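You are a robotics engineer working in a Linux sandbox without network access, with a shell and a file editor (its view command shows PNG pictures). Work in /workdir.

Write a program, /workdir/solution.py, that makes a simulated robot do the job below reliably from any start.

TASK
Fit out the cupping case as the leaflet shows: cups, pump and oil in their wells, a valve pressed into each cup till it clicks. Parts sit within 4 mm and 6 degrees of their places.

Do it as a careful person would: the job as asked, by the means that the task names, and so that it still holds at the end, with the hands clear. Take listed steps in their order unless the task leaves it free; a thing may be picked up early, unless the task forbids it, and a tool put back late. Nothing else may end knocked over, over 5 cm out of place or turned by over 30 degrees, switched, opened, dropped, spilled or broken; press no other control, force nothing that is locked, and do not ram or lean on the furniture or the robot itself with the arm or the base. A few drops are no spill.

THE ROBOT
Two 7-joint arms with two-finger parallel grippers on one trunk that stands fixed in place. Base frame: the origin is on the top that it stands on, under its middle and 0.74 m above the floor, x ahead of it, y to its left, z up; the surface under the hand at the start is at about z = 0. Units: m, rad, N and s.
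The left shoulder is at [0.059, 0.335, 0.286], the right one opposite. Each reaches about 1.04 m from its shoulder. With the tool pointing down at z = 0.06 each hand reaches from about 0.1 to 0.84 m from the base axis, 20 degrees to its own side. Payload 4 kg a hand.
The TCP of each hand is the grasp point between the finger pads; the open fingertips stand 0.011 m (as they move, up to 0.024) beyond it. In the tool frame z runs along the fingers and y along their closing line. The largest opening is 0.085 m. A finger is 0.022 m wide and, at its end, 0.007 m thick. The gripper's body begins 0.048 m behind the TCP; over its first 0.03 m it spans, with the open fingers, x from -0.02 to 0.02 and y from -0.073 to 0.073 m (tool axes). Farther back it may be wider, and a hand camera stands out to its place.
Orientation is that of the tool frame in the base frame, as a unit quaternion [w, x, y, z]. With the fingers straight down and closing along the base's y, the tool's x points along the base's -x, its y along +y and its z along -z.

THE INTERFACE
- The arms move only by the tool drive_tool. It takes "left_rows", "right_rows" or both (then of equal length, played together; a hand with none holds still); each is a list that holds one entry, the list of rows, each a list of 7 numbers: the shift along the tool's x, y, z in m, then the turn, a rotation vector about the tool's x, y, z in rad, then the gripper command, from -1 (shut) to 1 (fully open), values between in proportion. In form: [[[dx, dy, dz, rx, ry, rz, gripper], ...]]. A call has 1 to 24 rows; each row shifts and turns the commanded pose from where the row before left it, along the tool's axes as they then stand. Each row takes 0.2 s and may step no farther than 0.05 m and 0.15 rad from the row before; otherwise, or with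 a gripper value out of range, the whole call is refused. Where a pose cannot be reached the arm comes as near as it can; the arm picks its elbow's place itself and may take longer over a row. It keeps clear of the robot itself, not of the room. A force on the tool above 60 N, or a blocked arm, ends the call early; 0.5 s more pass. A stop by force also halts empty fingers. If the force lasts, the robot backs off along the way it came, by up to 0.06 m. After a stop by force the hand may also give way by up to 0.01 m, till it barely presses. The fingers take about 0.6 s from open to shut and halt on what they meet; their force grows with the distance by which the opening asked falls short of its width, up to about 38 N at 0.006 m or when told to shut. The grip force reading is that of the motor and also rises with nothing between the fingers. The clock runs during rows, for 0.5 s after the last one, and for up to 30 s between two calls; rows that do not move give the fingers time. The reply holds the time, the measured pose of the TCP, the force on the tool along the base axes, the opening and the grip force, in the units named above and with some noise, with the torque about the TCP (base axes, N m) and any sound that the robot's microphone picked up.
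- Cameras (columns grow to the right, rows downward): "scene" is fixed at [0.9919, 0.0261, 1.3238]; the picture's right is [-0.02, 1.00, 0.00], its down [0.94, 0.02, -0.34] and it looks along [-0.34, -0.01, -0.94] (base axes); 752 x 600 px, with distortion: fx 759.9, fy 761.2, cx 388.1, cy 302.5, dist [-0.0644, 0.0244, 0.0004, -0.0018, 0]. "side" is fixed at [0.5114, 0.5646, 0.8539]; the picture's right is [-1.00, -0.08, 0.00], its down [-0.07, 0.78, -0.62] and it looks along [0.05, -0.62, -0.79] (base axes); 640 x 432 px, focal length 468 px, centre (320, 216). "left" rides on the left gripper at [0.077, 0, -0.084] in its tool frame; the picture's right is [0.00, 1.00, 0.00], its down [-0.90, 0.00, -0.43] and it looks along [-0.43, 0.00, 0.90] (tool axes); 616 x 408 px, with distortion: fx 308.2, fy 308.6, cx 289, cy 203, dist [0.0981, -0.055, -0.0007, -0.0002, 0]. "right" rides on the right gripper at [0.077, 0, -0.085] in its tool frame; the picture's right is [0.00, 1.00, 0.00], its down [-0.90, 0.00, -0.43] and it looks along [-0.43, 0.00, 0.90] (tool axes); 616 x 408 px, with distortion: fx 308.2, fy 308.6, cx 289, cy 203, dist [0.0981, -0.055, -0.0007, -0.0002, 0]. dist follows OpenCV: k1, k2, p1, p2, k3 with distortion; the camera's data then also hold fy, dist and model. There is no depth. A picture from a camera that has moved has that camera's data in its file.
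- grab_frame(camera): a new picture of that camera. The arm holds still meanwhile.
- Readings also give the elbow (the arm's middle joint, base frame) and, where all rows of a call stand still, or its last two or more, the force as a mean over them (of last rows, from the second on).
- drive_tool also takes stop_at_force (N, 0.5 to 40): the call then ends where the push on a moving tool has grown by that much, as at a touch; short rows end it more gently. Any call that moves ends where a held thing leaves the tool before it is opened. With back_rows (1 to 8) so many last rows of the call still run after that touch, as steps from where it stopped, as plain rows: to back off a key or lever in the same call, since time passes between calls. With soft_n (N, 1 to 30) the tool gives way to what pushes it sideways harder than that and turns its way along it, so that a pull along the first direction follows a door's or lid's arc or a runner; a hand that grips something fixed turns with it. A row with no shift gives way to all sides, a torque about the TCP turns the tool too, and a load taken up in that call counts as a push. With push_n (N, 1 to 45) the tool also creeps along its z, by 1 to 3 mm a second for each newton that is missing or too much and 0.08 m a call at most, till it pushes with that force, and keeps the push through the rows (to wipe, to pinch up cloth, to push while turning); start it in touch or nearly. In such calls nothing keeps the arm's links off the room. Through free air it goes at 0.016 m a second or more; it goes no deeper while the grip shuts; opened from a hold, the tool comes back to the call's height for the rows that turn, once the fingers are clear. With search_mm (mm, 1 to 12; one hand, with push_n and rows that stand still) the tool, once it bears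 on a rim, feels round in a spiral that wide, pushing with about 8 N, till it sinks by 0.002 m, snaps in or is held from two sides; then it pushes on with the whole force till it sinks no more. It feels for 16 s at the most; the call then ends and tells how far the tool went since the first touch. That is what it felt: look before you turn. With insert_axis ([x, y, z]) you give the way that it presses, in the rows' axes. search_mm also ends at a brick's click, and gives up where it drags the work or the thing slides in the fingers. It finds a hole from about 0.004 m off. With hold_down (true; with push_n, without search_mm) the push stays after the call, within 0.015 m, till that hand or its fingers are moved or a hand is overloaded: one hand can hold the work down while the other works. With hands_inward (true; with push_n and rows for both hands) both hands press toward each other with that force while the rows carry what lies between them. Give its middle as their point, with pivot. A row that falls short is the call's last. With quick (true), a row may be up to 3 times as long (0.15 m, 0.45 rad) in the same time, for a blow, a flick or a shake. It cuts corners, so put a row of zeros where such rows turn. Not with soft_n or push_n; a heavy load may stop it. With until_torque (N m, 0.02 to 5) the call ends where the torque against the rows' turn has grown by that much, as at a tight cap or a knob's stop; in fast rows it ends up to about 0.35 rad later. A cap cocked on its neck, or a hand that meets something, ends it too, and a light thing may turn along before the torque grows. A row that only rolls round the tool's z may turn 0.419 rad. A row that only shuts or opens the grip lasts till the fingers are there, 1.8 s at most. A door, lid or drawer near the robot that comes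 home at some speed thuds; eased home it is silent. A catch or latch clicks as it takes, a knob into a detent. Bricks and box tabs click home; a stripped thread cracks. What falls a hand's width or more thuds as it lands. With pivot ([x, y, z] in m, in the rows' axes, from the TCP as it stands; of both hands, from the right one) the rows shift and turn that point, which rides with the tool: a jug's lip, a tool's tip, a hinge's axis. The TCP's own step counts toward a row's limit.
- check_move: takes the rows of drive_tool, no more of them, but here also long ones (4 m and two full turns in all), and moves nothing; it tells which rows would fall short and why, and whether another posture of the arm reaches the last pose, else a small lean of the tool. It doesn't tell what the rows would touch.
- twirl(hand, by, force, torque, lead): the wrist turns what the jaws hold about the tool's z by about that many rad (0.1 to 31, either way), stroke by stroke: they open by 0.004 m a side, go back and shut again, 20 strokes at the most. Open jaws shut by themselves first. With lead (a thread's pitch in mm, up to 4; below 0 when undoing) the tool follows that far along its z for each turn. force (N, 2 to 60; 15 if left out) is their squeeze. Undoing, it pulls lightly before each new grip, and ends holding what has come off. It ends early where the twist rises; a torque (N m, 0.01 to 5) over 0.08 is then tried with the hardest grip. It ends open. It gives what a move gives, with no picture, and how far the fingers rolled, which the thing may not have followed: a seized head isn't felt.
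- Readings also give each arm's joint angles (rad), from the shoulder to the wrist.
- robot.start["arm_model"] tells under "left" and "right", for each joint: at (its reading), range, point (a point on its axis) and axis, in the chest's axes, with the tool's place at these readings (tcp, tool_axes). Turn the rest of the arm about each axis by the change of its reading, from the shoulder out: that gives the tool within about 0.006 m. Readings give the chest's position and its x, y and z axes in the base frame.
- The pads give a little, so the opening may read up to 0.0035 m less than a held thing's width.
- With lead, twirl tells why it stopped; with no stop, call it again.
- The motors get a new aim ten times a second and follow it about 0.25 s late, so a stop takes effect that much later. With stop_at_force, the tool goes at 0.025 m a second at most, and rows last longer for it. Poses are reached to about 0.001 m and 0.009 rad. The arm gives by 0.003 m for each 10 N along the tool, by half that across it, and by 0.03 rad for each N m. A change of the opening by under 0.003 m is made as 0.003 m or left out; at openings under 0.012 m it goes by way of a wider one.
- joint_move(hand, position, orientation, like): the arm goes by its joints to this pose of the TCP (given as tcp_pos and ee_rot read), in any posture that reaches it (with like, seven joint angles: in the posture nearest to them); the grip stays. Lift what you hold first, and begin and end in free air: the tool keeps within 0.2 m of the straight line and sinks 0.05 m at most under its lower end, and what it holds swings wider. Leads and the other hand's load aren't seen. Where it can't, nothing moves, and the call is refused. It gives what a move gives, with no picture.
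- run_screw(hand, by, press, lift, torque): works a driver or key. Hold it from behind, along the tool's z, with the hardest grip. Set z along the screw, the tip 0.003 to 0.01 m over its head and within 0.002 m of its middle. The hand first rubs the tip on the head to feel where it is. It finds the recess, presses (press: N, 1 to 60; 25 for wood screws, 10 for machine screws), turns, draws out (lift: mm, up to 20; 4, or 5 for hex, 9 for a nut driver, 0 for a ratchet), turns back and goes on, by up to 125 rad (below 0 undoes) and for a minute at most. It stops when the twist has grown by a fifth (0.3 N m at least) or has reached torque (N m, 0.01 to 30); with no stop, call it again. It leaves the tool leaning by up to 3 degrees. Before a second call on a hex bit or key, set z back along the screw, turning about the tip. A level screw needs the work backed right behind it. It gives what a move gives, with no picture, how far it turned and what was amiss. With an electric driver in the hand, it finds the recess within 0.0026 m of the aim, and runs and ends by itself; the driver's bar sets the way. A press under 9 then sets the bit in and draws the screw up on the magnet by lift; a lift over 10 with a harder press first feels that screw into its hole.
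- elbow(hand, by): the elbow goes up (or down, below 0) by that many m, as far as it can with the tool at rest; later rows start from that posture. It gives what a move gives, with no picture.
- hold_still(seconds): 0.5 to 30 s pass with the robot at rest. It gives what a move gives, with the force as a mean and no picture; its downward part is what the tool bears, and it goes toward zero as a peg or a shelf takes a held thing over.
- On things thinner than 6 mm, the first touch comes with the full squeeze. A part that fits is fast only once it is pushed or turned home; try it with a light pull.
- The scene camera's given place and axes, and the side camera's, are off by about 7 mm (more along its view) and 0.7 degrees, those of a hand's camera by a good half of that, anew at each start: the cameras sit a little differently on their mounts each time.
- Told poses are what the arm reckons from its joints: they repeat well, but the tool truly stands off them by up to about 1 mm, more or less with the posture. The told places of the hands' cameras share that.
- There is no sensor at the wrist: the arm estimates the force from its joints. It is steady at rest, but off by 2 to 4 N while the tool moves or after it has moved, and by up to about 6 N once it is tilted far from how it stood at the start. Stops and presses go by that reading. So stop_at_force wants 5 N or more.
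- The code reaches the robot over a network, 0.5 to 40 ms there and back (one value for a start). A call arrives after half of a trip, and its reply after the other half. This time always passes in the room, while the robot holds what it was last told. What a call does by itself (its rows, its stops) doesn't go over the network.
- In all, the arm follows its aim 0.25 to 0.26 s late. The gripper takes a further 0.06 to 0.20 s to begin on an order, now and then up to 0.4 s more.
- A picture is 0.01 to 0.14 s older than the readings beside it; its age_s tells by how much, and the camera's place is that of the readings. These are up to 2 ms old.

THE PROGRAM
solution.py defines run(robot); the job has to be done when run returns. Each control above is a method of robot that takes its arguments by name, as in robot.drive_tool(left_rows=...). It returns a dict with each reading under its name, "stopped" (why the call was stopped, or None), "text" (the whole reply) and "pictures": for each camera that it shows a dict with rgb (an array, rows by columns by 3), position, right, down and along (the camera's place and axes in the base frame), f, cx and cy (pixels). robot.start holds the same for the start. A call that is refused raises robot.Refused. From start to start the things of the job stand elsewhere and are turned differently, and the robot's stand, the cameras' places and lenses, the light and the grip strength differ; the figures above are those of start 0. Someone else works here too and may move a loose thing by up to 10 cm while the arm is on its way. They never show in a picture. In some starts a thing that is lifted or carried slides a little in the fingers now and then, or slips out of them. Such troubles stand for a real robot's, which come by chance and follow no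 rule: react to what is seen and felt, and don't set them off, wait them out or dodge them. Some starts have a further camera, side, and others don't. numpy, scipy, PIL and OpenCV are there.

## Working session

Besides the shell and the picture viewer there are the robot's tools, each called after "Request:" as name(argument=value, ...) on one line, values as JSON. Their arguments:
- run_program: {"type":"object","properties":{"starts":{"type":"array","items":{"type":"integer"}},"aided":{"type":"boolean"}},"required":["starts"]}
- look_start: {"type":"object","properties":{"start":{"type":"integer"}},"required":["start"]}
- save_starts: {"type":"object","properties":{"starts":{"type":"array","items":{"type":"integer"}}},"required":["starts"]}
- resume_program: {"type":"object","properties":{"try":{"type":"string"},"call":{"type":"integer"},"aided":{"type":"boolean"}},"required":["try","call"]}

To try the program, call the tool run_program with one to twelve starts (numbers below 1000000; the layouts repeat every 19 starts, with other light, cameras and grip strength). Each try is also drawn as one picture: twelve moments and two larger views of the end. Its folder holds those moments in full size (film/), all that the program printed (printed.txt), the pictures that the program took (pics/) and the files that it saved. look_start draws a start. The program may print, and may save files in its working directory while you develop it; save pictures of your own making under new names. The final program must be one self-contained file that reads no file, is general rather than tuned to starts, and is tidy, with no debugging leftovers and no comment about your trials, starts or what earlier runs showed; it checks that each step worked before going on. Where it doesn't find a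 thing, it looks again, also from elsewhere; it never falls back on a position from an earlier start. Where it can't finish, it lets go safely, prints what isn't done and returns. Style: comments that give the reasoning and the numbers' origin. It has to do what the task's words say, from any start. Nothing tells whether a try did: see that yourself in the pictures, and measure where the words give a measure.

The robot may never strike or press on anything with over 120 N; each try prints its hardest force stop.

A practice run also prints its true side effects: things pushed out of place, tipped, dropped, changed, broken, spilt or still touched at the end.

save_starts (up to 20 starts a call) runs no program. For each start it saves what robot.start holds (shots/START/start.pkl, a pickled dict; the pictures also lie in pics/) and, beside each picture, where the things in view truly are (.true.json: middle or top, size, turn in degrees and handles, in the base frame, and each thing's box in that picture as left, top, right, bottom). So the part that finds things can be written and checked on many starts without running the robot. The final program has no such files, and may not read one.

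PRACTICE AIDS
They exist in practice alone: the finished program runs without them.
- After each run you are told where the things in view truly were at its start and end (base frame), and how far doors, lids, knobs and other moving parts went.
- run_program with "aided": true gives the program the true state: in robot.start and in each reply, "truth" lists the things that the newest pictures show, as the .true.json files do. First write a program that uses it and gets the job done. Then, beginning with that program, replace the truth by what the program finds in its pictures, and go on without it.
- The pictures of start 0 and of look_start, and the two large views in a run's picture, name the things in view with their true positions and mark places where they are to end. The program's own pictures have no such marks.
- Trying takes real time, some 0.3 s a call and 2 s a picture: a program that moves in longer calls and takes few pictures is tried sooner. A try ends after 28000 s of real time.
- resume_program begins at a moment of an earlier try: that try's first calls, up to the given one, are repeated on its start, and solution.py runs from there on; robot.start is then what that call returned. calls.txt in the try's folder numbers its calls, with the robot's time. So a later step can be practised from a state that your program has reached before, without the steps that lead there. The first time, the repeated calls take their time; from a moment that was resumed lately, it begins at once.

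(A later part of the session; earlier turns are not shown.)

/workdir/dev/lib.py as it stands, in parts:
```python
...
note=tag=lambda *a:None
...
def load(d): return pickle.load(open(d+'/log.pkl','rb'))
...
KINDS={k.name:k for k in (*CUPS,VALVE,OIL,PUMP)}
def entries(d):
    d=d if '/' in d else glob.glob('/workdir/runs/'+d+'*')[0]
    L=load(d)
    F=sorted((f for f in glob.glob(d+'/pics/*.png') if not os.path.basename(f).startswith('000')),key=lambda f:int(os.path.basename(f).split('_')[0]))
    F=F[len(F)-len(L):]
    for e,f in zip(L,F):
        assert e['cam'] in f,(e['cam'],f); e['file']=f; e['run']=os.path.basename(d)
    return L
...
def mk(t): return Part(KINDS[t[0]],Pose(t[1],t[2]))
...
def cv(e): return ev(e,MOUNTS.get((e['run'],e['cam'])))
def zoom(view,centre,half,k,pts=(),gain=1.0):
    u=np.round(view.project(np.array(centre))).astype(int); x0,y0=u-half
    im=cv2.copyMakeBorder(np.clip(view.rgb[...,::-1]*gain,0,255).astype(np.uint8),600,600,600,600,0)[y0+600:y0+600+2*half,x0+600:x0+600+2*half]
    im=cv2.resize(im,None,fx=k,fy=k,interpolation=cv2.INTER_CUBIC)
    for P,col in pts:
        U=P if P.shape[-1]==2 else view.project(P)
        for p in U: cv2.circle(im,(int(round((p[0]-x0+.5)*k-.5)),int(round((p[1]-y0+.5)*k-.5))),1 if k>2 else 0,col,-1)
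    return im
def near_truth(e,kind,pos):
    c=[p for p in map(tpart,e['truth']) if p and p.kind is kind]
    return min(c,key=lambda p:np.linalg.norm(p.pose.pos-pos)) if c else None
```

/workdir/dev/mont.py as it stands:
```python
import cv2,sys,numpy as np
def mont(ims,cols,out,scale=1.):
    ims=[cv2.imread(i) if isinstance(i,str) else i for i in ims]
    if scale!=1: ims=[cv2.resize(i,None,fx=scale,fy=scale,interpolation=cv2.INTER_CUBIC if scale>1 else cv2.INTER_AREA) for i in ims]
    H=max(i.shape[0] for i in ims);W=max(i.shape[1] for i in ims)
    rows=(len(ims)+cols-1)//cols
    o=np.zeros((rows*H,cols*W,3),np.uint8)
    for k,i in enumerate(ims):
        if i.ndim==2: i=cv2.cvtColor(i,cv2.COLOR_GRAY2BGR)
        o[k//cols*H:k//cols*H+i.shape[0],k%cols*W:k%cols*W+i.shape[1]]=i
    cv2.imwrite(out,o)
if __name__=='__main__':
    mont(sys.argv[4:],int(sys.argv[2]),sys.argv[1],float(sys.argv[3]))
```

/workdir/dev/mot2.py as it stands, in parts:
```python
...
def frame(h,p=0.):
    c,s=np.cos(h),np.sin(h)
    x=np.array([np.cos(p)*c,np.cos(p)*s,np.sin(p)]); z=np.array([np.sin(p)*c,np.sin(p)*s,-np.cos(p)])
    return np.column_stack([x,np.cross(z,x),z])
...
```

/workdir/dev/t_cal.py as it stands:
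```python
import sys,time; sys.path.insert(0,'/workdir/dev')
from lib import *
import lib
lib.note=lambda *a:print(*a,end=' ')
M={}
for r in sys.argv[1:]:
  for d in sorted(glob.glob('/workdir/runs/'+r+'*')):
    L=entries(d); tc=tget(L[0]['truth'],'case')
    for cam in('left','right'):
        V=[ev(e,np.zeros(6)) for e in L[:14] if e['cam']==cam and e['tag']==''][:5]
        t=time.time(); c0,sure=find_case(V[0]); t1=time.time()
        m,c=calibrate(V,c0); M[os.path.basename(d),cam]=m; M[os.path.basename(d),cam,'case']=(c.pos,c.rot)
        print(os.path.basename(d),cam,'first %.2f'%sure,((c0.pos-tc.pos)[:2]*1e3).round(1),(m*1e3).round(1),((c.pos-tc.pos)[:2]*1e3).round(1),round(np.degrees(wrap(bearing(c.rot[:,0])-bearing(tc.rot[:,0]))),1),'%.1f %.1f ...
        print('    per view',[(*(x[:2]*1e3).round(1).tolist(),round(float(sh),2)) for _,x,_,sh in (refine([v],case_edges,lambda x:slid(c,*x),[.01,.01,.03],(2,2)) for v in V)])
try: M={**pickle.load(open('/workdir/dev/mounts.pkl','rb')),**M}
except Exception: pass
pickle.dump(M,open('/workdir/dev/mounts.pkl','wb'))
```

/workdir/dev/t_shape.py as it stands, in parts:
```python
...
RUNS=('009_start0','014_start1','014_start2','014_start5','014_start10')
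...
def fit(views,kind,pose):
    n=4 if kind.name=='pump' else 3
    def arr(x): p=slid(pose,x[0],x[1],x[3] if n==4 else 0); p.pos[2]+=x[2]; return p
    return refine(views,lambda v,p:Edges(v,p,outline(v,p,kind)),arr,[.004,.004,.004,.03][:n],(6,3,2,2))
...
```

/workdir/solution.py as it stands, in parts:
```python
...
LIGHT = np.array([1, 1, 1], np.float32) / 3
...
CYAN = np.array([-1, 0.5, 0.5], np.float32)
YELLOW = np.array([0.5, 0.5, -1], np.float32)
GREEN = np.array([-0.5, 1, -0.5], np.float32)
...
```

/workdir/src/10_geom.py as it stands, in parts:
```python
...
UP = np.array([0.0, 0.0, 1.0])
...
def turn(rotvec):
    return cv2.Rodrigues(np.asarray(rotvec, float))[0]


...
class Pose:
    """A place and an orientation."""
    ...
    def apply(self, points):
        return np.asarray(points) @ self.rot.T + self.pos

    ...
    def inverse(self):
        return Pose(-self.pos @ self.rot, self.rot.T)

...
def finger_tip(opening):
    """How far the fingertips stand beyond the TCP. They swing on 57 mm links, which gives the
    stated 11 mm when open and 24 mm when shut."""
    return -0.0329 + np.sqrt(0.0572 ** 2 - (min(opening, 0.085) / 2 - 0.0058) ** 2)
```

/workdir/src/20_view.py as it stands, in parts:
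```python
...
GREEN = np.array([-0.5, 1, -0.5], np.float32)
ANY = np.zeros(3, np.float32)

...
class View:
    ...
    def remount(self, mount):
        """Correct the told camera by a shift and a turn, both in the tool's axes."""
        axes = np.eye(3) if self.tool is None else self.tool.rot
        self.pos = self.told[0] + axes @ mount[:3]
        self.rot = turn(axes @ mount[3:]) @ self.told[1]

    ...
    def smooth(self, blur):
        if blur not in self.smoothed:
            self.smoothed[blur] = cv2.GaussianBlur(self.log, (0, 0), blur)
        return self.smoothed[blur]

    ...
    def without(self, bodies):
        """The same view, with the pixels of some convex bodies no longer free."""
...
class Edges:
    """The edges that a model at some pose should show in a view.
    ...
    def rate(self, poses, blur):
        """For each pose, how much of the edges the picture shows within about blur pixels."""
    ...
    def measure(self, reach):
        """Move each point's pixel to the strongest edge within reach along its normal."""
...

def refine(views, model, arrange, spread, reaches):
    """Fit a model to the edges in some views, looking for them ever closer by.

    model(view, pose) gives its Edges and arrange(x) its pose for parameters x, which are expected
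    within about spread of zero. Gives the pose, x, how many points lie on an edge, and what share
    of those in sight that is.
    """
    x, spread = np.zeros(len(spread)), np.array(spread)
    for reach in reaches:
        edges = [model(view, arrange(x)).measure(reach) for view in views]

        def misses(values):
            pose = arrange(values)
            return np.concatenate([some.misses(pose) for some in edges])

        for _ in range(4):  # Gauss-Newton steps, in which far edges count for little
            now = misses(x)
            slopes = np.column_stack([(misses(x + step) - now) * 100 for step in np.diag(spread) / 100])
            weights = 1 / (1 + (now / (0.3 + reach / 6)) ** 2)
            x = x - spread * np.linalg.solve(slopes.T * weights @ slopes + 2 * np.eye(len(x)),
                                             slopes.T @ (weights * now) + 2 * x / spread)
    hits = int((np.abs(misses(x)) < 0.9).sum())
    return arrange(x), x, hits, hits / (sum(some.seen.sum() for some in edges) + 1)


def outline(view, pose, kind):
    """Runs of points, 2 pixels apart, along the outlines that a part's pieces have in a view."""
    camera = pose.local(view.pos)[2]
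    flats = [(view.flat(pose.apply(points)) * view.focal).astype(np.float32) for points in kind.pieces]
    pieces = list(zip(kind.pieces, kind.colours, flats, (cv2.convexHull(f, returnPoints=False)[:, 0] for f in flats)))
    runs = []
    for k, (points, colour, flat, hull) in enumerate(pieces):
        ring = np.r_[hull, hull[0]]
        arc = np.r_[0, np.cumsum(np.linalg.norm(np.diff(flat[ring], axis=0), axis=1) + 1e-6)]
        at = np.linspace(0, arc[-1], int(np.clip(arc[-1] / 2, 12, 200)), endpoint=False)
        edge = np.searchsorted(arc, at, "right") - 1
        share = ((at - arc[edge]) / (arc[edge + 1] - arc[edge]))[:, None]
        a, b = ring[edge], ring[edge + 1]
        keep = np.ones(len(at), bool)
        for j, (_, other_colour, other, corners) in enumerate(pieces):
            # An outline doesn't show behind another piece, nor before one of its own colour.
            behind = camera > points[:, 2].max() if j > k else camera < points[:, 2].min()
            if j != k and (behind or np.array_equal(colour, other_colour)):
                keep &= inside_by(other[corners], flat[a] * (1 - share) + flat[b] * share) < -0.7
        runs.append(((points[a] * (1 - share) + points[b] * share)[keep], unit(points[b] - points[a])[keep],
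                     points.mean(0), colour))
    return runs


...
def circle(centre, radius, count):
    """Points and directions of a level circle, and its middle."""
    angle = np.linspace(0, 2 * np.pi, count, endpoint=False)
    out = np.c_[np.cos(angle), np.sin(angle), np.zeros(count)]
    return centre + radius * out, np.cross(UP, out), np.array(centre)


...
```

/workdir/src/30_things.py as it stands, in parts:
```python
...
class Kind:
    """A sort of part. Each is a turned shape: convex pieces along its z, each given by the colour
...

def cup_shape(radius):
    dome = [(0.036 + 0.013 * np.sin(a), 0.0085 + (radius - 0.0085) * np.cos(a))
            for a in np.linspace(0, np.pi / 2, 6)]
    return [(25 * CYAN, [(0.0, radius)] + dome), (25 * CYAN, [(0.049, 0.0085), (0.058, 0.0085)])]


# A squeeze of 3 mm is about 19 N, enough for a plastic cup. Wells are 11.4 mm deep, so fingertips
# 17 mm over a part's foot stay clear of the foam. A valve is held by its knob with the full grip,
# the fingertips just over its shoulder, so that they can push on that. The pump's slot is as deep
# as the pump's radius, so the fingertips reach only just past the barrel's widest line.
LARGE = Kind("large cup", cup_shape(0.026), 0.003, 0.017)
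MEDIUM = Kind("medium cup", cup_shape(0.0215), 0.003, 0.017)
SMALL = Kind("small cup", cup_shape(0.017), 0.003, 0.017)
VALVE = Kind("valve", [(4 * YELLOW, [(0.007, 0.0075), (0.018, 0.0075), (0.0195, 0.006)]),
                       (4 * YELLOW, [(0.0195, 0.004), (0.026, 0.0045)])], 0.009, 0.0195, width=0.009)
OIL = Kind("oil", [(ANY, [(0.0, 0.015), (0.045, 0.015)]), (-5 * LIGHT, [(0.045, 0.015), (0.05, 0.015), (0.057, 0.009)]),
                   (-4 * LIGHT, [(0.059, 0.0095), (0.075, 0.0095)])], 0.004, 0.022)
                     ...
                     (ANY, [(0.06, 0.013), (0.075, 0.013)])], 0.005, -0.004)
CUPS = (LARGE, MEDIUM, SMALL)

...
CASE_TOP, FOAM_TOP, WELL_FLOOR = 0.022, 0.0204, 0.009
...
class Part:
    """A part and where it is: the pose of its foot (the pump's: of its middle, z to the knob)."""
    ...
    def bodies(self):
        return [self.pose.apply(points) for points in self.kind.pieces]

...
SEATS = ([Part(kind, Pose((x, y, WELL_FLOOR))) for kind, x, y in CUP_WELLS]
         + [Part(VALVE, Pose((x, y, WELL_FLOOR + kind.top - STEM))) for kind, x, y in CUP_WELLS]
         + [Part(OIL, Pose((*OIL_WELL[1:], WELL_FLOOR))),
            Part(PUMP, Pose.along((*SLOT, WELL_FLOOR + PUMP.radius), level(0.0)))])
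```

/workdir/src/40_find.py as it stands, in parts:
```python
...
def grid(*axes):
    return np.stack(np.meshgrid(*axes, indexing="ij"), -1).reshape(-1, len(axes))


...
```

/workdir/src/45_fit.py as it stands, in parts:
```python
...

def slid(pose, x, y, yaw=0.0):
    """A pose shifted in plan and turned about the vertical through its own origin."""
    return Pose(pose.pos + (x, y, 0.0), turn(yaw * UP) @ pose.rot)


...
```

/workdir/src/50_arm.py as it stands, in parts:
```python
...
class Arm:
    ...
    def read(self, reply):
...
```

```bash
cd /workdir; python3 - <<'E'
s=open('src/30_things.py').read()
a=s.index('def cup_shape'); b=s.index('# A squeeze')
s=s[:a]+'''def cup_shape(radius):
    dome = [(0.031 + 0.0183 * np.sin(a), 0.0087 + (radius - 0.0087) * np.cos(a))
            for a in np.linspace(0, np.pi / 2, 8)]
    return [(25 * CYAN, [(0.0, radius)] + dome), (25 * CYAN, [(0.0495, 0.0085), (0.058, 0.0085)])]


VALVE_SHAPE = [(4 * YELLOW, [(0.007, 0.0072), (0.0188, 0.0072)]),                   # head; below it the stem
               (4 * YELLOW, [(0.021, 0.0044), (0.0258, 0.0044)])]                   # knob
OIL_SHAPE = [(ANY, [(0.0, 0.013), (0.002, 0.015), (0.046, 0.015)]),                 # label
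             (-5 * LIGHT, [(0.046, 0.015), (0.0517, 0.015), (0.057, 0.009)]),       # shoulder
             (-4 * LIGHT, [(0.060, 0.0093), (0.0747, 0.0093)])]                     # cap
PUMP_SHAPE = [(ANY, [(-0.0742, 0.009), (-0.057, 0.009)]),                           # nozzle
              (8 * GREEN, [(-0.057, 0.0107), (-0.055, 0.0127), (0.044, 0.0127), (0.046, 0.0107)]),
              (ANY, [(0.0595, 0.0127), (0.0737, 0.0127)])]                          # knob

'''+s[b:]
a=s.index('VALVE = Kind'); b=s.index('CUPS = (')
s=s[:a]+'''VALVE = Kind("valve", VALVE_SHAPE, 0.009, 0.0195, width=0.009)
OIL = Kind("oil", OIL_SHAPE, 0.004, 0.022)
PUMP = Kind("pump", PUMP_SHAPE, 0.005, -0.004, width=0.026)
'''+s[b:]
s=s.replace('WELL_FLOOR + PUMP.radius','WELL_FLOOR + PUMP.width / 2')
open('src/30_things.py','w').write(s)
E
python3 dev/t_shape.py | grep -v "^   "; python3 - <<'E'
import sys; sys.path.insert(0,'dev')
from t_shape import *
for r in RUNS:
    L=entries('runs/'+r); print(r)
    for i,e in enumerate(L):
        if e['tag']=='around':
            k=KINDS[L[i+1]['load'][0]]; V=[cv(L[i-1]),cv(e)]
            if k is VALVE and r=='009_start0': continue
            p,x,h,sh=fit(V,k,near_truth(e,k,e['p']*(1,1,0)).pose)
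            g=cv(L[i+1]); held=g.tool.inverse()@p; held.pos[1]=0; out=[]
            for j in (1,2,3):
                v=cv(L[i+j])
                def arr(x):
                    piv=np.array([0,0,.015]); R=turn((0,x[3],0))
                    return v.tool@Pose(piv+R@(held.pos-piv)+x[:3],R@held.rot)
                q,x,h,sh=refine([v],lambda v,p:Edges(v,p,outline(v,p,k)),arr,[.002,.002,.002,.05],(6,3,2,2))
                out.append('%5.1f %5.1f %5.1f %5.1f° %3d %.2f'%(*x[:3]*1e3,np.degrees(x[3]),h,sh))
            if k in(VALVE,OIL,PUMP) or r=='014_start1': print('  %-6s'%k.name[:6],e['cam'][0],' | '.join(out))
E
```

```text
large cup 10 tool xyz, share: mean [ 0.08 -0.73 -0.19  0.84] sd [1.04 0.82 0.39 0.05]
medium cup 10 tool xyz, share: mean [-0.23 -0.62  0.06  0.85] sd [0.88 0.72 0.3  0.03]
small cup 10 tool xyz, share: mean [-0.46 -0.52  0.16  0.92] sd [1.06 0.51 0.23 0.04]
valve 30 tool xyz, share: mean [-0.59 -0.57  0.72  0.96] sd [1.03 0.74 0.54 0.02]
oil 5 tool xyz, share: mean [-0.58 -0.6   0.25  0.78] sd [0.6  0.69 0.21 0.03]
pump 5 tool xyz, share: mean [ 0.22 -0.74  0.72  0.78] sd [0.72 1.08 0.23 0.04]
009_start0
  oil    r  -0.1   1.2  -0.1  -0.2° 143 0.64 |  -0.2   0.9  -0.1  -0.0° 163 0.74 |   0.5   1.2  -0.2   1.8° 162 0.73
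  pump   r  -0.8   1.0   1.1  -1.2° 181 0.75 |  -2.3   0.0   0.6  -1.1° 188 0.78 |  -1.9   0.3   0.7  -1.0° 182 0.76
014_start1
  large  r   0.2   0.7  -0.4  -0.9° 140 0.95 |   0.5   0.4  -0.8  -1.5°  89 0.60 |   1.7  -0.2  -0.8   1.6°  96 0.64
  large  r  -0.1   0.1  -0.2  -0.4° 115 0.84 |   1.0  -0.6  -0.6   2.4°  59 0.45 |   1.1  -0.6  -0.4   4.6°  73 0.54
  medium r   0.0  -0.1   0.1  -0.4° 123 0.90 |   0.2   0.1   0.8   1.3°  29 0.21 |   2.2   0.2   0.3   3.2°  77 0.54
  medium r   0.6   0.7  -1.0  -1.4° 135 0.99 |  -0.6   0.0   1.0   2.6°  48 0.34 |   1.4  -0.2  -0.0   1.3°  69 0.50
  small  r   0.1  -0.3  -0.4  -0.2° 107 0.96 |   1.1   0.3  -0.7   1.0°  60 0.55 |   1.6   0.5  -0.7   1.7°  90 0.80
  small  r  -0.2  -0.1   0.2   0.2° 107 0.95 |   0.2   0.1   0.5   1.9°  43 0.38 |   0.7  -0.1  -0.7   0.1°  89 0.79
  valve  r  -0.0  -0.2  -0.3   0.4°  14 0.93 |   0.0   0.2  -0.0   0.1°  15 0.94 |  -0.3   0.1  -0.4   0.2°  14 0.93
  valve  r   0.0   0.3  -0.2   0.5°  14 0.93 |  -0.2   0.3  -0.4   0.3°  14 0.93 |  -0.3   0.5  -0.4   0.2°  13 0.93
  valve  r  -0.0  -0.2  -0.2   0.3°  14 0.93 |   0.2  -0.1   0.4  -0.3°  14 0.93 |  -0.2   0.2  -0.1  -0.2°  14 0.93
  valve  r  -0.1  -0.0   0.0  -0.2°  14 0.93 |  -0.2   0.4  -0.0  -0.3°  14 0.93 |  -0.0   0.3   0.1  -0.3°  13 0.93
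  valve  r  -0.0  -0.4   0.2  -0.3°  15 0.94 |   0.1  -0.4   0.3  -0.4°  15 0.94 |   0.2  -0.6   0.3  -0.2°  15 0.94
  valve  r  -0.1   0.1  -0.0  -0.1°  14 0.93 |   0.2   0.2   0.4  -0.5°  13 0.93 |   0.0   0.0   0.3  -0.4°  13 0.93
  oil    r  -0.1   0.2   0.1  -0.0° 185 0.89 |   0.2   0.6   0.2   0.1° 167 0.79 |   0.2   0.6   0.6  -0.0° 173 0.81
  pump   r  -1.0  -0.9   1.3  -1.2° 171 0.80 |   0.1  -0.7   1.6  -1.1° 159 0.75 |   0.5  -0.8   0.5  -1.8° 140 0.67
014_start2
  valve  l  -0.1  -0.9  -0.5   0.8°  16 0.94 |  -0.1  -0.9  -0.4   0.5°  15 0.94 |  -0.2  -0.6  -0.5   0.6°  16 0.94
  valve  l  -0.1  -0.3  -0.5   0.7°  16 0.94 |  -0.2  -0.4  -0.4   0.5°  15 0.94 |  -0.2  -0.2  -0.4   0.5°  16 0.94
  valve  l  -0.2  -0.5  -0.6   0.6°  16 0.94 |  -0.3  -0.6  -0.7   0.7°  16 0.94 |  -0.6  -0.7  -0.7   0.3°  14 0.93
  valve  l  -0.1  -0.2  -0.4   0.5°  16 0.94 |  -0.0  -0.1  -0.1   0.2°  16 0.94 |  -0.1  -0.0  -0.2   0.2°  15 0.94
  valve  l  -0.1  -0.3  -0.1  -0.0°  16 0.94 |  -0.3  -0.3   0.1  -0.6°  16 0.94 |  -0.2  -0.1   0.0  -0.4°  16 0.94
  valve  l   0.0  -0.3   0.2  -0.3°  16 0.80 |  -0.1  -0.3   0.1  -0.2°  17 0.94 |  -0.1  -0.3   0.1  -0.3°  17 0.94
  oil    l   0.1   0.4  -0.2   0.2° 152 0.67 |  -0.0   0.2  -0.3  -0.1° 155 0.69 |   0.2   0.2  -0.6   0.1° 156 0.69
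  pump   l  -0.9  -0.5   1.5  -1.1° 163 0.69 |  -1.4  -0.4   1.2  -0.8° 187 0.80 |  -1.4  -0.7   1.5  -0.9° 182 0.78
014_start5
  valve  r   0.0  -0.6  -0.2   0.4°  14 0.93 |  -0.2  -0.7  -0.0  -0.3°  14 0.93 |  -0.1  -0.6   0.0  -0.1°  14 0.93
  valve  r  -0.1  -1.2  -0.2   0.2°  15 0.94 |  -0.3  -0.9  -0.2  -0.1°  14 0.93 |  -0.3  -0.6  -0.1  -0.2°  14 0.93
  valve  r  -0.1  -0.6  -0.1   0.1°  13 0.93 |  -0.2  -0.3  -0.0  -0.2°  14 0.93 |  -0.1  -0.7   0.3  -0.5°  13 0.93
  valve  r   0.0  -1.3   0.1  -0.1°  15 0.94 |  -0.3  -1.2  -0.1  -0.4°  15 0.94 |  -0.2  -0.7   0.3  -0.8°  13 0.93
  valve  r  -0.3  -1.0  -0.3   0.1°  13 0.93 |  -0.4  -0.9  -0.2  -0.2°  14 0.93 |  -0.7  -0.9  -0.3  -0.5°  13 0.93
  valve  r  -0.1  -0.5  -0.1   0.1°  14 0.93 |   0.1  -0.8   0.2  -0.2°  14 0.93 |   0.1  -0.5   0.1  -0.0°  14 0.93
  oil    r   0.1  -1.3  -0.2  -0.3° 191 0.83 |   0.6  -1.3  -0.1   0.0° 201 0.88 |   1.5  -1.4  -0.2   2.4° 186 0.81
  pump   r  -0.6  -1.1   1.1  -0.9° 188 0.85 |  -0.1  -1.1   1.3  -0.9° 187 0.83 |  -0.3  -1.1   1.3  -0.9° 188 0.84
014_start10
  valve  r   0.0   0.1   0.2  -0.4°  17 0.94 |  -0.1  -0.2   0.1  -0.4°  18 0.95 |   0.0  -0.1   0.3  -0.5°  19 0.95
  valve  r  -0.1   0.1   0.0  -0.1°  16 0.94 |  -0.4   0.2  -0.1  -0.5°  16 0.94 |  -0.4   0.2  -0.1  -0.5°  16 0.94
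  valve  r  -0.0  -0.5   0.1  -0.2°  22 0.96 |  -0.1  -0.5  -0.0  -0.0°  21 0.95 |   0.2  -0.0   0.2  -0.1°  23 0.96
  valve  l  -0.1   0.1  -0.1   0.0°  14 0.93 |  -0.2   0.2  -0.1  -0.2°  13 0.93 |  -0.4   0.1  -0.2  -0.3°  13 0.93
  valve  l  -0.2  -0.7  -0.1  -0.3°  15 0.94 |  -0.2  -0.7   0.1  -0.6°  15 0.94 |  -0.3  -0.3  -0.3  -0.1°  14 0.93
  valve  l  -0.0  -0.7   0.0  -0.1°  14 0.93 |   0.1  -0.8   0.3  -0.4°  15 0.94 |   0.2  -0.8   0.3  -0.2°  16 0.94
  oil    l   0.6  -0.4  -0.3  -0.1° 168 0.81 |   1.0  -0.7  -0.2   0.1° 175 0.85 |   2.1  -0.7  -0.3   2.2° 150 0.71
  pump   l  -1.2  -0.5   1.4  -1.1° 207 0.88 |  -1.1  -0.3   0.7  -0.9° 202 0.87 |  -1.4  -0.4   0.6  -0.8° 210 0.89
```

```bash
cd /workdir; python3 - <<'E'
import sys; sys.path.insert(0,'dev')
from t_shape import *
ims=[];ims2=[]
for r,idx in (('014_start1',(1,2,3)),('014_start5',(3,5))):
    L=entries('runs/'+r); O=[e for e in L if e['tag']=='over']
    for i in idx:
        e=O[i]; v=cv(e); c=(v.tool@mk(e['load']).pose).apply((0,0,.03))
        ims.append(zoom(v,c,95,2,[],1.5))
        w=copy.copy(v); m=v.smooth(0.7); g=np.sqrt((cv2.Sobel(m,-1,1,0)**2+cv2.Sobel(m,-1,0,1)**2).sum(2))/4*7; w.rgb=np.repeat((255*g/(g+1.5))[...,None],3,2)
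        ims2.append(zoom(w,c,95,2))
mont(ims+ims2,5,'v/a.png')
E
```

```text
(no output)
```

View /workdir/v/a.png

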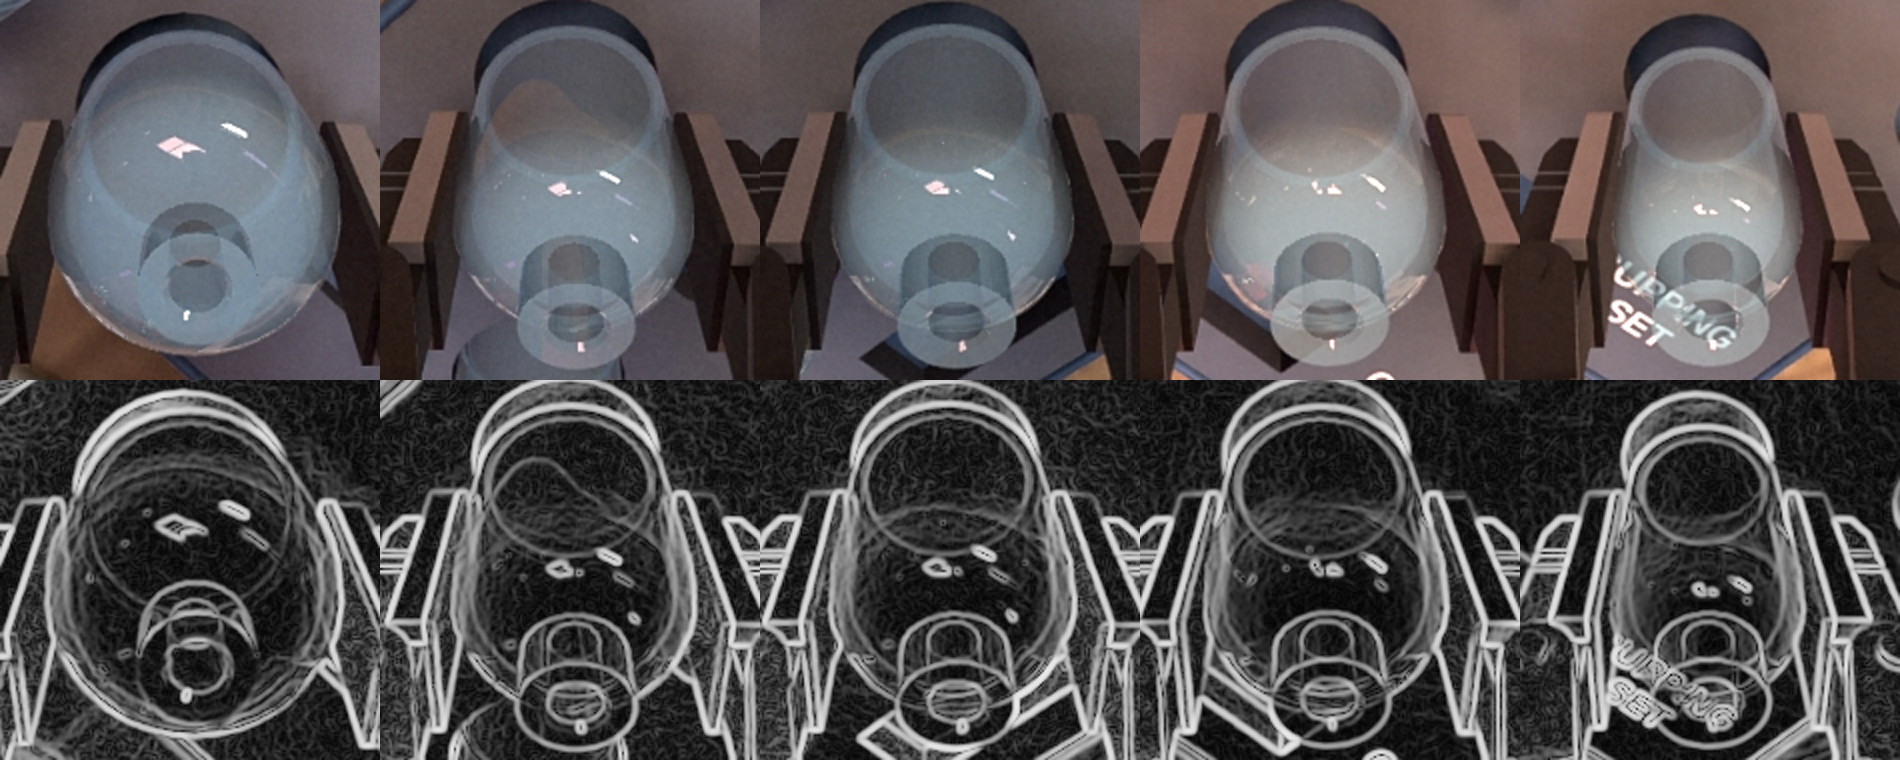

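```bash
cd /workdir; python3 - <<'E'
def sub(f,a,b):
    s=open(f).read(); assert a in s,(f,a); open(f,'w').write(s.replace(a,b))
sub('src/20_view.py','ANY = np','RED = np.array([1, -1, 0], np.float32)\nANY = np')
sub('src/30_things.py','(-5 * LIGHT, [(0.046, 0.015)','(6 * RED, [(0.046, 0.015)')
s=open('src/20_view.py').read()
a=s.index('def refine'); b=s.index('def outline')
s=s[:a]+'''def search(view, model, arrange, options, blur):
    """Of these rows of parameters, the one for which a model best matches the edges in a view.
    model(view, pose) gives the model's Edges, and arrange(x) its pose for parameters x."""
    ratings = model(view, arrange(options.mean(0))).rate([arrange(x) for x in options], blur)
    return options[ratings.argmax()]


def refine(views, model, arrange, spread, reaches, x=None):
    """Fit a model to the edges in some views, looking for them ever closer by (reaches, in pixels).
    The parameters are expected within about spread of zero. Gives them, how many points lie on an
    edge, and what share of those in sight that is."""
    x, spread = np.zeros(len(spread)) if x is None else x, np.array(spread)
    for reach in reaches:
        edges = [model(view, arrange(x)).measure(reach) for view in views]

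        def misses(values):
            pose = arrange(values)
            return np.concatenate([some.misses(pose) for some in edges])

        for _ in range(4):  # Gauss-Newton steps, in which far edges count for little
            now = misses(x)
            slopes = np.column_stack([(misses(x + step) - now) * 100 for step in np.diag(spread) / 100])
            weights = 1 / (1 + (now / (0.3 + reach / 6)) ** 2)
            prior = 0.3 + len(now) / 40  # neighbouring points err alike, so they don't count singly
            x = x - spread * np.linalg.solve(slopes.T * weights @ slopes + prior * np.eye(len(x)),
                                             slopes.T @ (weights * now) + prior * x / spread)
    hits = int((np.abs(misses(x)) < 1).sum())
    return x, hits, hits / (sum(some.seen.sum() for some in edges) + 1)


'''+s[b:]
open('src/20_view.py','w').write(s)
s=open('src/45_fit.py').read()
a=s.index('def slid')
s=s[:a]+'''def part_edges(kind, on_case=False):
    """The model of a kind of part. Against the dark case a cup is lighter rather than bluer, the
    face of its neck shows, and the foam hides what is below it."""
    def model(view, pose):
        runs = outline(view, pose, kind)
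        if on_case and kind in CUPS:
            runs = [(*runs[0][:3], 12 * LIGHT), (*circle(kind.top * UP, NECK, 48), 12 * LIGHT),
                    (*circle(kind.top * UP, BORE, 32), -12 * LIGHT)]
        if on_case:
            runs = [(points[shown], directions[shown], *rest) for points, directions, *rest in runs
                    for shown in [pose.apply(points)[:, 2] > FOAM_TOP]]
        return Edges(view, pose, runs)
    return model


def shifting(pose):
    """Poses near this one, for parameters that are a shift in x, y, z and a turn in plan."""
    return lambda x: Pose(pose.pos + x[:3], turn(x[3] * UP) @ pose.rot)


def shifts(reach, step, yaws=(0.0,)):
    """Parameters for shifting() that cover a square in plan."""
    along = np.arange(-round(reach / step), round(reach / step) + 1) * step
    return grid(along, along, [0.0], yaws)


def pixel_size(view, pos):
    return np.linalg.norm(pos - view.pos) / view.focal[0]


def calibrate(views, case):
    """How a hand's camera sits on its mount, and where the case is, from views of the empty case."""
    def arrange(x):
        for view in views:
            view.remount(x[:6])
        return shifting(case)((*x[6:8], 0.0, x[8]))

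    x, hits, share = refine(views, case_edges, arrange, [0.004] * 3 + [0.008] * 3 + [0.01, 0.01, 0.03],
                            (12, 9, 6, 4, 3, 2, 2))
    note("calibrated", hits, share, x[:6] * 1e3)
    return x[:6], arrange(x), share


def fit_case(view, case, parts):
    """The case's pose from what a view shows of it beside these parts; None if it isn't about there."""
    view, arrange = view.without(body for part in parts for body in part.bodies()), shifting(case)
    x = search(view, case_edges, arrange, shifts(0.005, 0.001), 2)
    x, hits, share = refine([view], case_edges, arrange, (0.003, 0.003, 0.0002, 0.01), (4, 2, 2), x)
    note("case", x * 1e3, hits, share)
    return arrange(x) if hits > 25 and share > 0.55 else None


def fit_part(views, part, on_case=False):
    """A standing or lying part's pose from views of it; None if the last doesn't show it about there.
    Two views from different distances tell its height as well."""
    model, arrange = part_edges(part.kind, on_case), shifting(part.pose)
    x = search(views[-1], model, arrange, shifts(0.004, 0.001), 2)
    height = 0.002 if len(views) > 1 and part.kind is not VALVE else 0.0003
    x, hits, share = refine(views, model, arrange, (0.003, 0.003, height, 0.03), (4, 2, 2), x)
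    rating = model(views[-1], arrange(x)).rate([arrange(x)], 1.5)[0]
    note("part", x * 1e3, hits, share, rating)
    return arrange(x) if rating > 0.2 else None


def fit_held(view, load):
    """The pose of the part in the fingers, in the tool's frame. Flat pads leave it free only to
    slide along them and to swivel between them."""
    pads = np.array([0.0, 0.0, finger_tip(view.opening) - 0.006])
    model = part_edges(load.kind, on_case=True)

    def arrange(x):
        rot = turn((0.0, x[3], x[4]))
        return view.tool @ Pose(pads + x[:3] + rot @ (load.pose.pos - pads), rot @ load.pose.rot)

    still = refine([view], model, arrange, (0.0005, 0.001, 0.0003, 0.006, 0.01), (4, 2, 2))
    x = search(view, model, arrange, grid(np.linspace(-0.006, 0.006, 9), [still[0][1]], np.linspace(-0.003, 0.015, 13),
                                          np.linspace(-0.3, 0.3, 17), [0.0]), 3)
    slid = refine([view], model, arrange, (0.003, 0.001, 0.005, 0.15, 0.01), (4, 3, 2, 2), x)
    note("held", still[0] * 1e3, still[1:], slid[0] * 1e3, slid[1:])
    # One view tells depth poorly, so a slide is believed only if it fits clearly better.
    return view.tool.inverse() @ arrange(slid[0] if slid[1] > 1.15 * still[1] + 3 else still[0])
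'''
open('src/45_fit.py','w').write(s)
sub('src/30_things.py','''def cup_shape(radius):''','''NECK, BORE = 0.0085, 0.0043  # outer and inner radius of a cup's neck


def cup_shape(radius):''')
sub('src/30_things.py','[(0.0495, 0.0085), (0.058, 0.0085)]','[(0.0495, NECK), (0.058, NECK)]')
sub('dev/t_cal.py','m,c=calibrate','m,c,_=calibrate')
s=open('dev/t_cal.py').read().splitlines(); open('dev/t_cal.py','w').write('\n'.join(l for l in s if 'per view' not in l)+'\n')
E
cat > dev/t_fit.py <<'E'
import sys; sys.path.insert(0,'/workdir/dev')
from lib import *
import lib
N=[]
lib.note=lambda *a:N.append(a)
def f(a): return ' '.join('%4.1f'%x for x in a)
for r in sys.argv[2:]:
    L=entries('runs/'+r); print(r); placed={}
    for i,e in enumerate(L):
        if e['tag']=='around':
            k=KINDS[L[i+1]['load'][0]]; V=[cv(L[i-1]),cv(e)]; seat=SEATS[len(e['placed'])]
            t=near_truth(e,k,e['p']*(1,1,0)); p=fit_part(V,Part(k,t.pose)); s='%-6s %s part z%4.1f r%.2f'%(k.name[:6],e['cam'][0],N[-1][1][2],N[-1][-1])
            held=cv(L[i+1]).tool.inverse()@p; held.pos[1]=0
            o=L[i+2]; v=cv(o); h=fit_held(v,Part(k,held)); n=N[-1]; s+=' | held %s %3d/%.2f  %s %3d'%(f(n[1]),*n[2],f(n[3][:4]),n[4][0])
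            c0=Pose(*MOUNTS[r,e['cam'],'case']); parts=[Part(k,v.tool@h)]+[Part(q.kind,c0@q.pose) for q in SEATS[:len(e['placed'])]]
            c=fit_case(v,c0,parts); n=N[-1]; s+=' | case %s %3d/%.2f'%(f(n[1][[0,1,3]]),n[2],n[3])
            if k is VALVE:
                q=SEATS[len(e['placed'])-6]; cup=Part(q.kind,c@q.pose)
                pc=fit_part([v.without(b for x in parts if x.kind not in CUPS for b in x.bodies())],cup,True); n=N[-1]
                tv=near_truth(o,VALVE,(v.tool@h).pos); tc=near_truth(o,q.kind,cup.pose.pos)
                s+=' | cup %s %3d/%.2f r%.2f rel err %s'%(f(n[1][:2]),*n[2:],f((v.tool.rot.T@((pc.pos-(v.tool@h).pos)-(tc.pose.pos-tv.pose.pos)))[:2]*1e3))
            if re.search(sys.argv[1],k.name): print(s)
E
echo "import re" >> dev/lib.py; python3 dev/t_fit.py . 014_start1 014_start5
```

```text
014_start1
large  r part z 0.3 r0.73 | held -0.4  0.5  0.0 -6.0  0.2 139/0.72  -5.4  0.7  8.8 106.2 122 | case -1.1 -0.6  1.1 237/0.95
large  r part z 1.0 r0.59 | held -0.0  0.1 -0.1 -4.9 -0.3 167/0.77   0.2  0.1 -0.4 -10.8 176 | case -0.4 -0.8  1.4 284/0.97
medium r part z 0.4 r0.64 | held  0.1  0.0  0.2 -4.2 -0.3 143/0.82  -0.0  0.0  0.3 -6.6 145 | case -0.8  0.1  1.3 190/0.93
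medium r part z 0.0 r0.65 | held -0.3  0.1 -0.2 -2.2 -0.1 139/0.80  -0.0  0.1 -0.6 -10.1 147 | case -0.2 -0.5  0.0 184/0.94
small  r part z-0.0 r0.63 | held -0.2  0.4 -0.0 -2.6  1.4 119/0.80  -0.1  0.4 -0.2 -6.4 120 | case -0.5  0.7  0.6 131/0.95
small  r part z 0.1 r0.63 | held -0.2  0.3 -0.1 -3.1  0.6 123/0.81  -0.1  0.3 -0.3 -7.7 123 | case  0.1  0.4  0.5 193/0.97
valve  r part z-0.1 r0.68 | held  0.0  0.2  0.1 -0.9 -0.0  15/0.94   0.1  0.2  0.1 -10.8  15 | case -1.3 -0.5  0.6 153/0.97 | cup -0.8 -0.2  89/0.82 r0.44 rel err -0.3 -0.5
valve  r part z-0.1 r0.69 | held -0.3  0.3 -0.1 -0.5 -0.1  14/0.93  -0.1  0.3 -0.2 -6.0  14 | case -0.8 -0.9 -0.1 285/0.99 | cup  0.1  0.1  92/0.80 r0.46 rel err -0.6  0.0
valve  r part z-0.0 r0.67 | held  0.3 -0.1  0.1 -0.9  0.0  13/0.93   0.1 -0.1  0.6 -9.9  13 | case -0.9  0.5 -0.3 154/0.98 | cup  0.3 -0.2  89/0.86 r0.44 rel err  0.7  0.0
valve  r part z-0.0 r0.69 | held -0.2  0.3 -0.0 -1.4 -0.1  14/0.93  -0.1  0.3 -0.0 -18.2  14 | case -0.4 -0.2  0.9 203/1.00 | cup  1.4 -0.1  85/0.81 r0.45 rel err -0.8 -0.8
valve  r part z 0.0 r0.67 | held  0.1 -0.4  0.1 -0.8  0.0  14/0.93  -0.0 -0.3  0.4 -7.1  15 | case -0.5  1.0  1.0 141/0.93 | cup  1.1  0.7  97/0.92 r0.48 rel err  0.3 -0.8
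valve  r part z-0.0 r0.69 | held  0.2  0.1  0.1 -1.3 -0.0  13/0.93   0.2  0.1  0.5 -15.3  13 | case  0.3  0.6  1.0 164/0.96 | cup  1.6  0.2  95/0.87 r0.52 rel err  0.1 -0.7
oil    r part z-0.0 r0.53 | held  0.3  0.5  0.1  0.6  0.3 172/0.82   0.2  0.5  0.2  2.4 173 | case -0.0  1.3 -0.1  54/0.93
pump   r part z-0.4 r0.48 | held  0.4 -0.9  0.2  1.9 -6.9 174/0.81   0.1 -0.8  1.5 -9.9 181 | case  0.4 -0.9 -0.0  50/0.94
014_start5
large  r part z 0.1 r0.64 | held  0.1 -0.9  0.1 -5.0 -0.1 142/0.74   0.3 -0.9 -0.3 -16.1 146 | case -0.2  0.5  1.1 104/0.92
large  r part z 0.1 r0.57 | held  0.3 -0.5  0.0 -4.4  0.4 150/0.79   0.5 -0.5 -0.3 -12.4 155 | case  0.4 -0.3  1.9 226/0.97
medium r part z-0.1 r0.60 | held -0.5 -0.6 -0.1 -2.4 -0.0 103/0.58  -0.5 -0.7 -0.3 -13.6 105 | case  0.1 -0.1  0.3  96/0.90
medium r part z 0.0 r0.59 | held  0.3 -1.1  0.1 -5.1  0.3 153/0.84   0.4 -1.2 -0.1 -12.2 154 | case  0.2  0.0 -0.5 217/0.94
small  r part z-0.4 r0.63 | held  0.3 -0.9  0.1 -2.9  0.1 126/0.81   0.5 -1.0 -0.1 -7.2 128 | case  0.2 -0.1  2.2  50/0.91
small  r part z-0.3 r0.65 | held  0.1 -0.8  0.1 -5.1  0.3 121/0.78   0.3 -0.9 -0.2 -12.7 118 | case  0.7 -0.4 -0.6 224/0.97
valve  r part z-0.1 r0.69 | held -0.2 -0.9  0.0 -2.0  0.0  14/0.93  -0.3 -0.6  0.4 -23.4  13 | case -0.8  1.0 -0.6  83/0.78 | cup  1.0 -0.9  86/0.77 r0.41 rel err  0.4 -0.1
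valve  r part z-0.1 r0.68 | held -0.3 -1.1  0.0 -1.8  0.1  16/0.94  -0.3 -0.9  0.3 -18.6  14 | case -0.1  0.0  0.0 178/0.96 | cup  0.8 -0.6  76/0.66 r0.41 rel err -0.3 -0.3
valve  r part z-0.1 r0.68 | held -0.2 -0.4  0.0 -1.6  0.0  13/0.93  -0.2 -0.3  0.3 -16.7  14 | case -0.6  0.4 -1.4 105/0.95 | cup  1.6  0.5  80/0.82 r0.37 rel err -0.0 -0.3
valve  r part z-0.1 r0.67 | held -0.4 -1.4 -0.0 -1.9  0.2  15/0.94  -0.4 -1.2  0.2 -20.3  15 | case -0.0 -0.1 -0.0 250/0.99 | cup  0.7  1.1  97/0.84 r0.44 rel err -0.3 -0.1
valve  r part z-0.1 r0.69 | held -0.4 -1.0 -0.0 -2.2  0.2  14/0.93  -0.3 -0.9  0.1 -21.3  14 | case  0.6  0.7 -2.8 107/0.96 | cup  1.2 -0.3  85/0.79 r0.49 rel err -0.6 -0.8
valve  r part z-0.1 r0.68 | held  0.1 -0.9  0.1 -1.1  0.1  15/0.94  -0.1 -0.7  0.5 -12.2  14 | case  0.9 -0.0 -1.2 312/0.98 | cup  0.3 -0.1 100/0.93 r0.56 rel err  0.6 -0.3
oil    r part z-0.3 r0.54 | held  0.5 -1.2  0.0  0.2  0.4 201/0.88   0.6 -1.2 -0.1  0.6 202 | case  0.9 -0.1  0.1  89/0.94
pump   r part z-0.3 r0.50 | held  0.0 -1.2  0.1  0.4 -1.4 184/0.82  -0.3 -1.1  1.4 -16.8 191 | case  0.2 -0.2 -0.7  39/0.95
```

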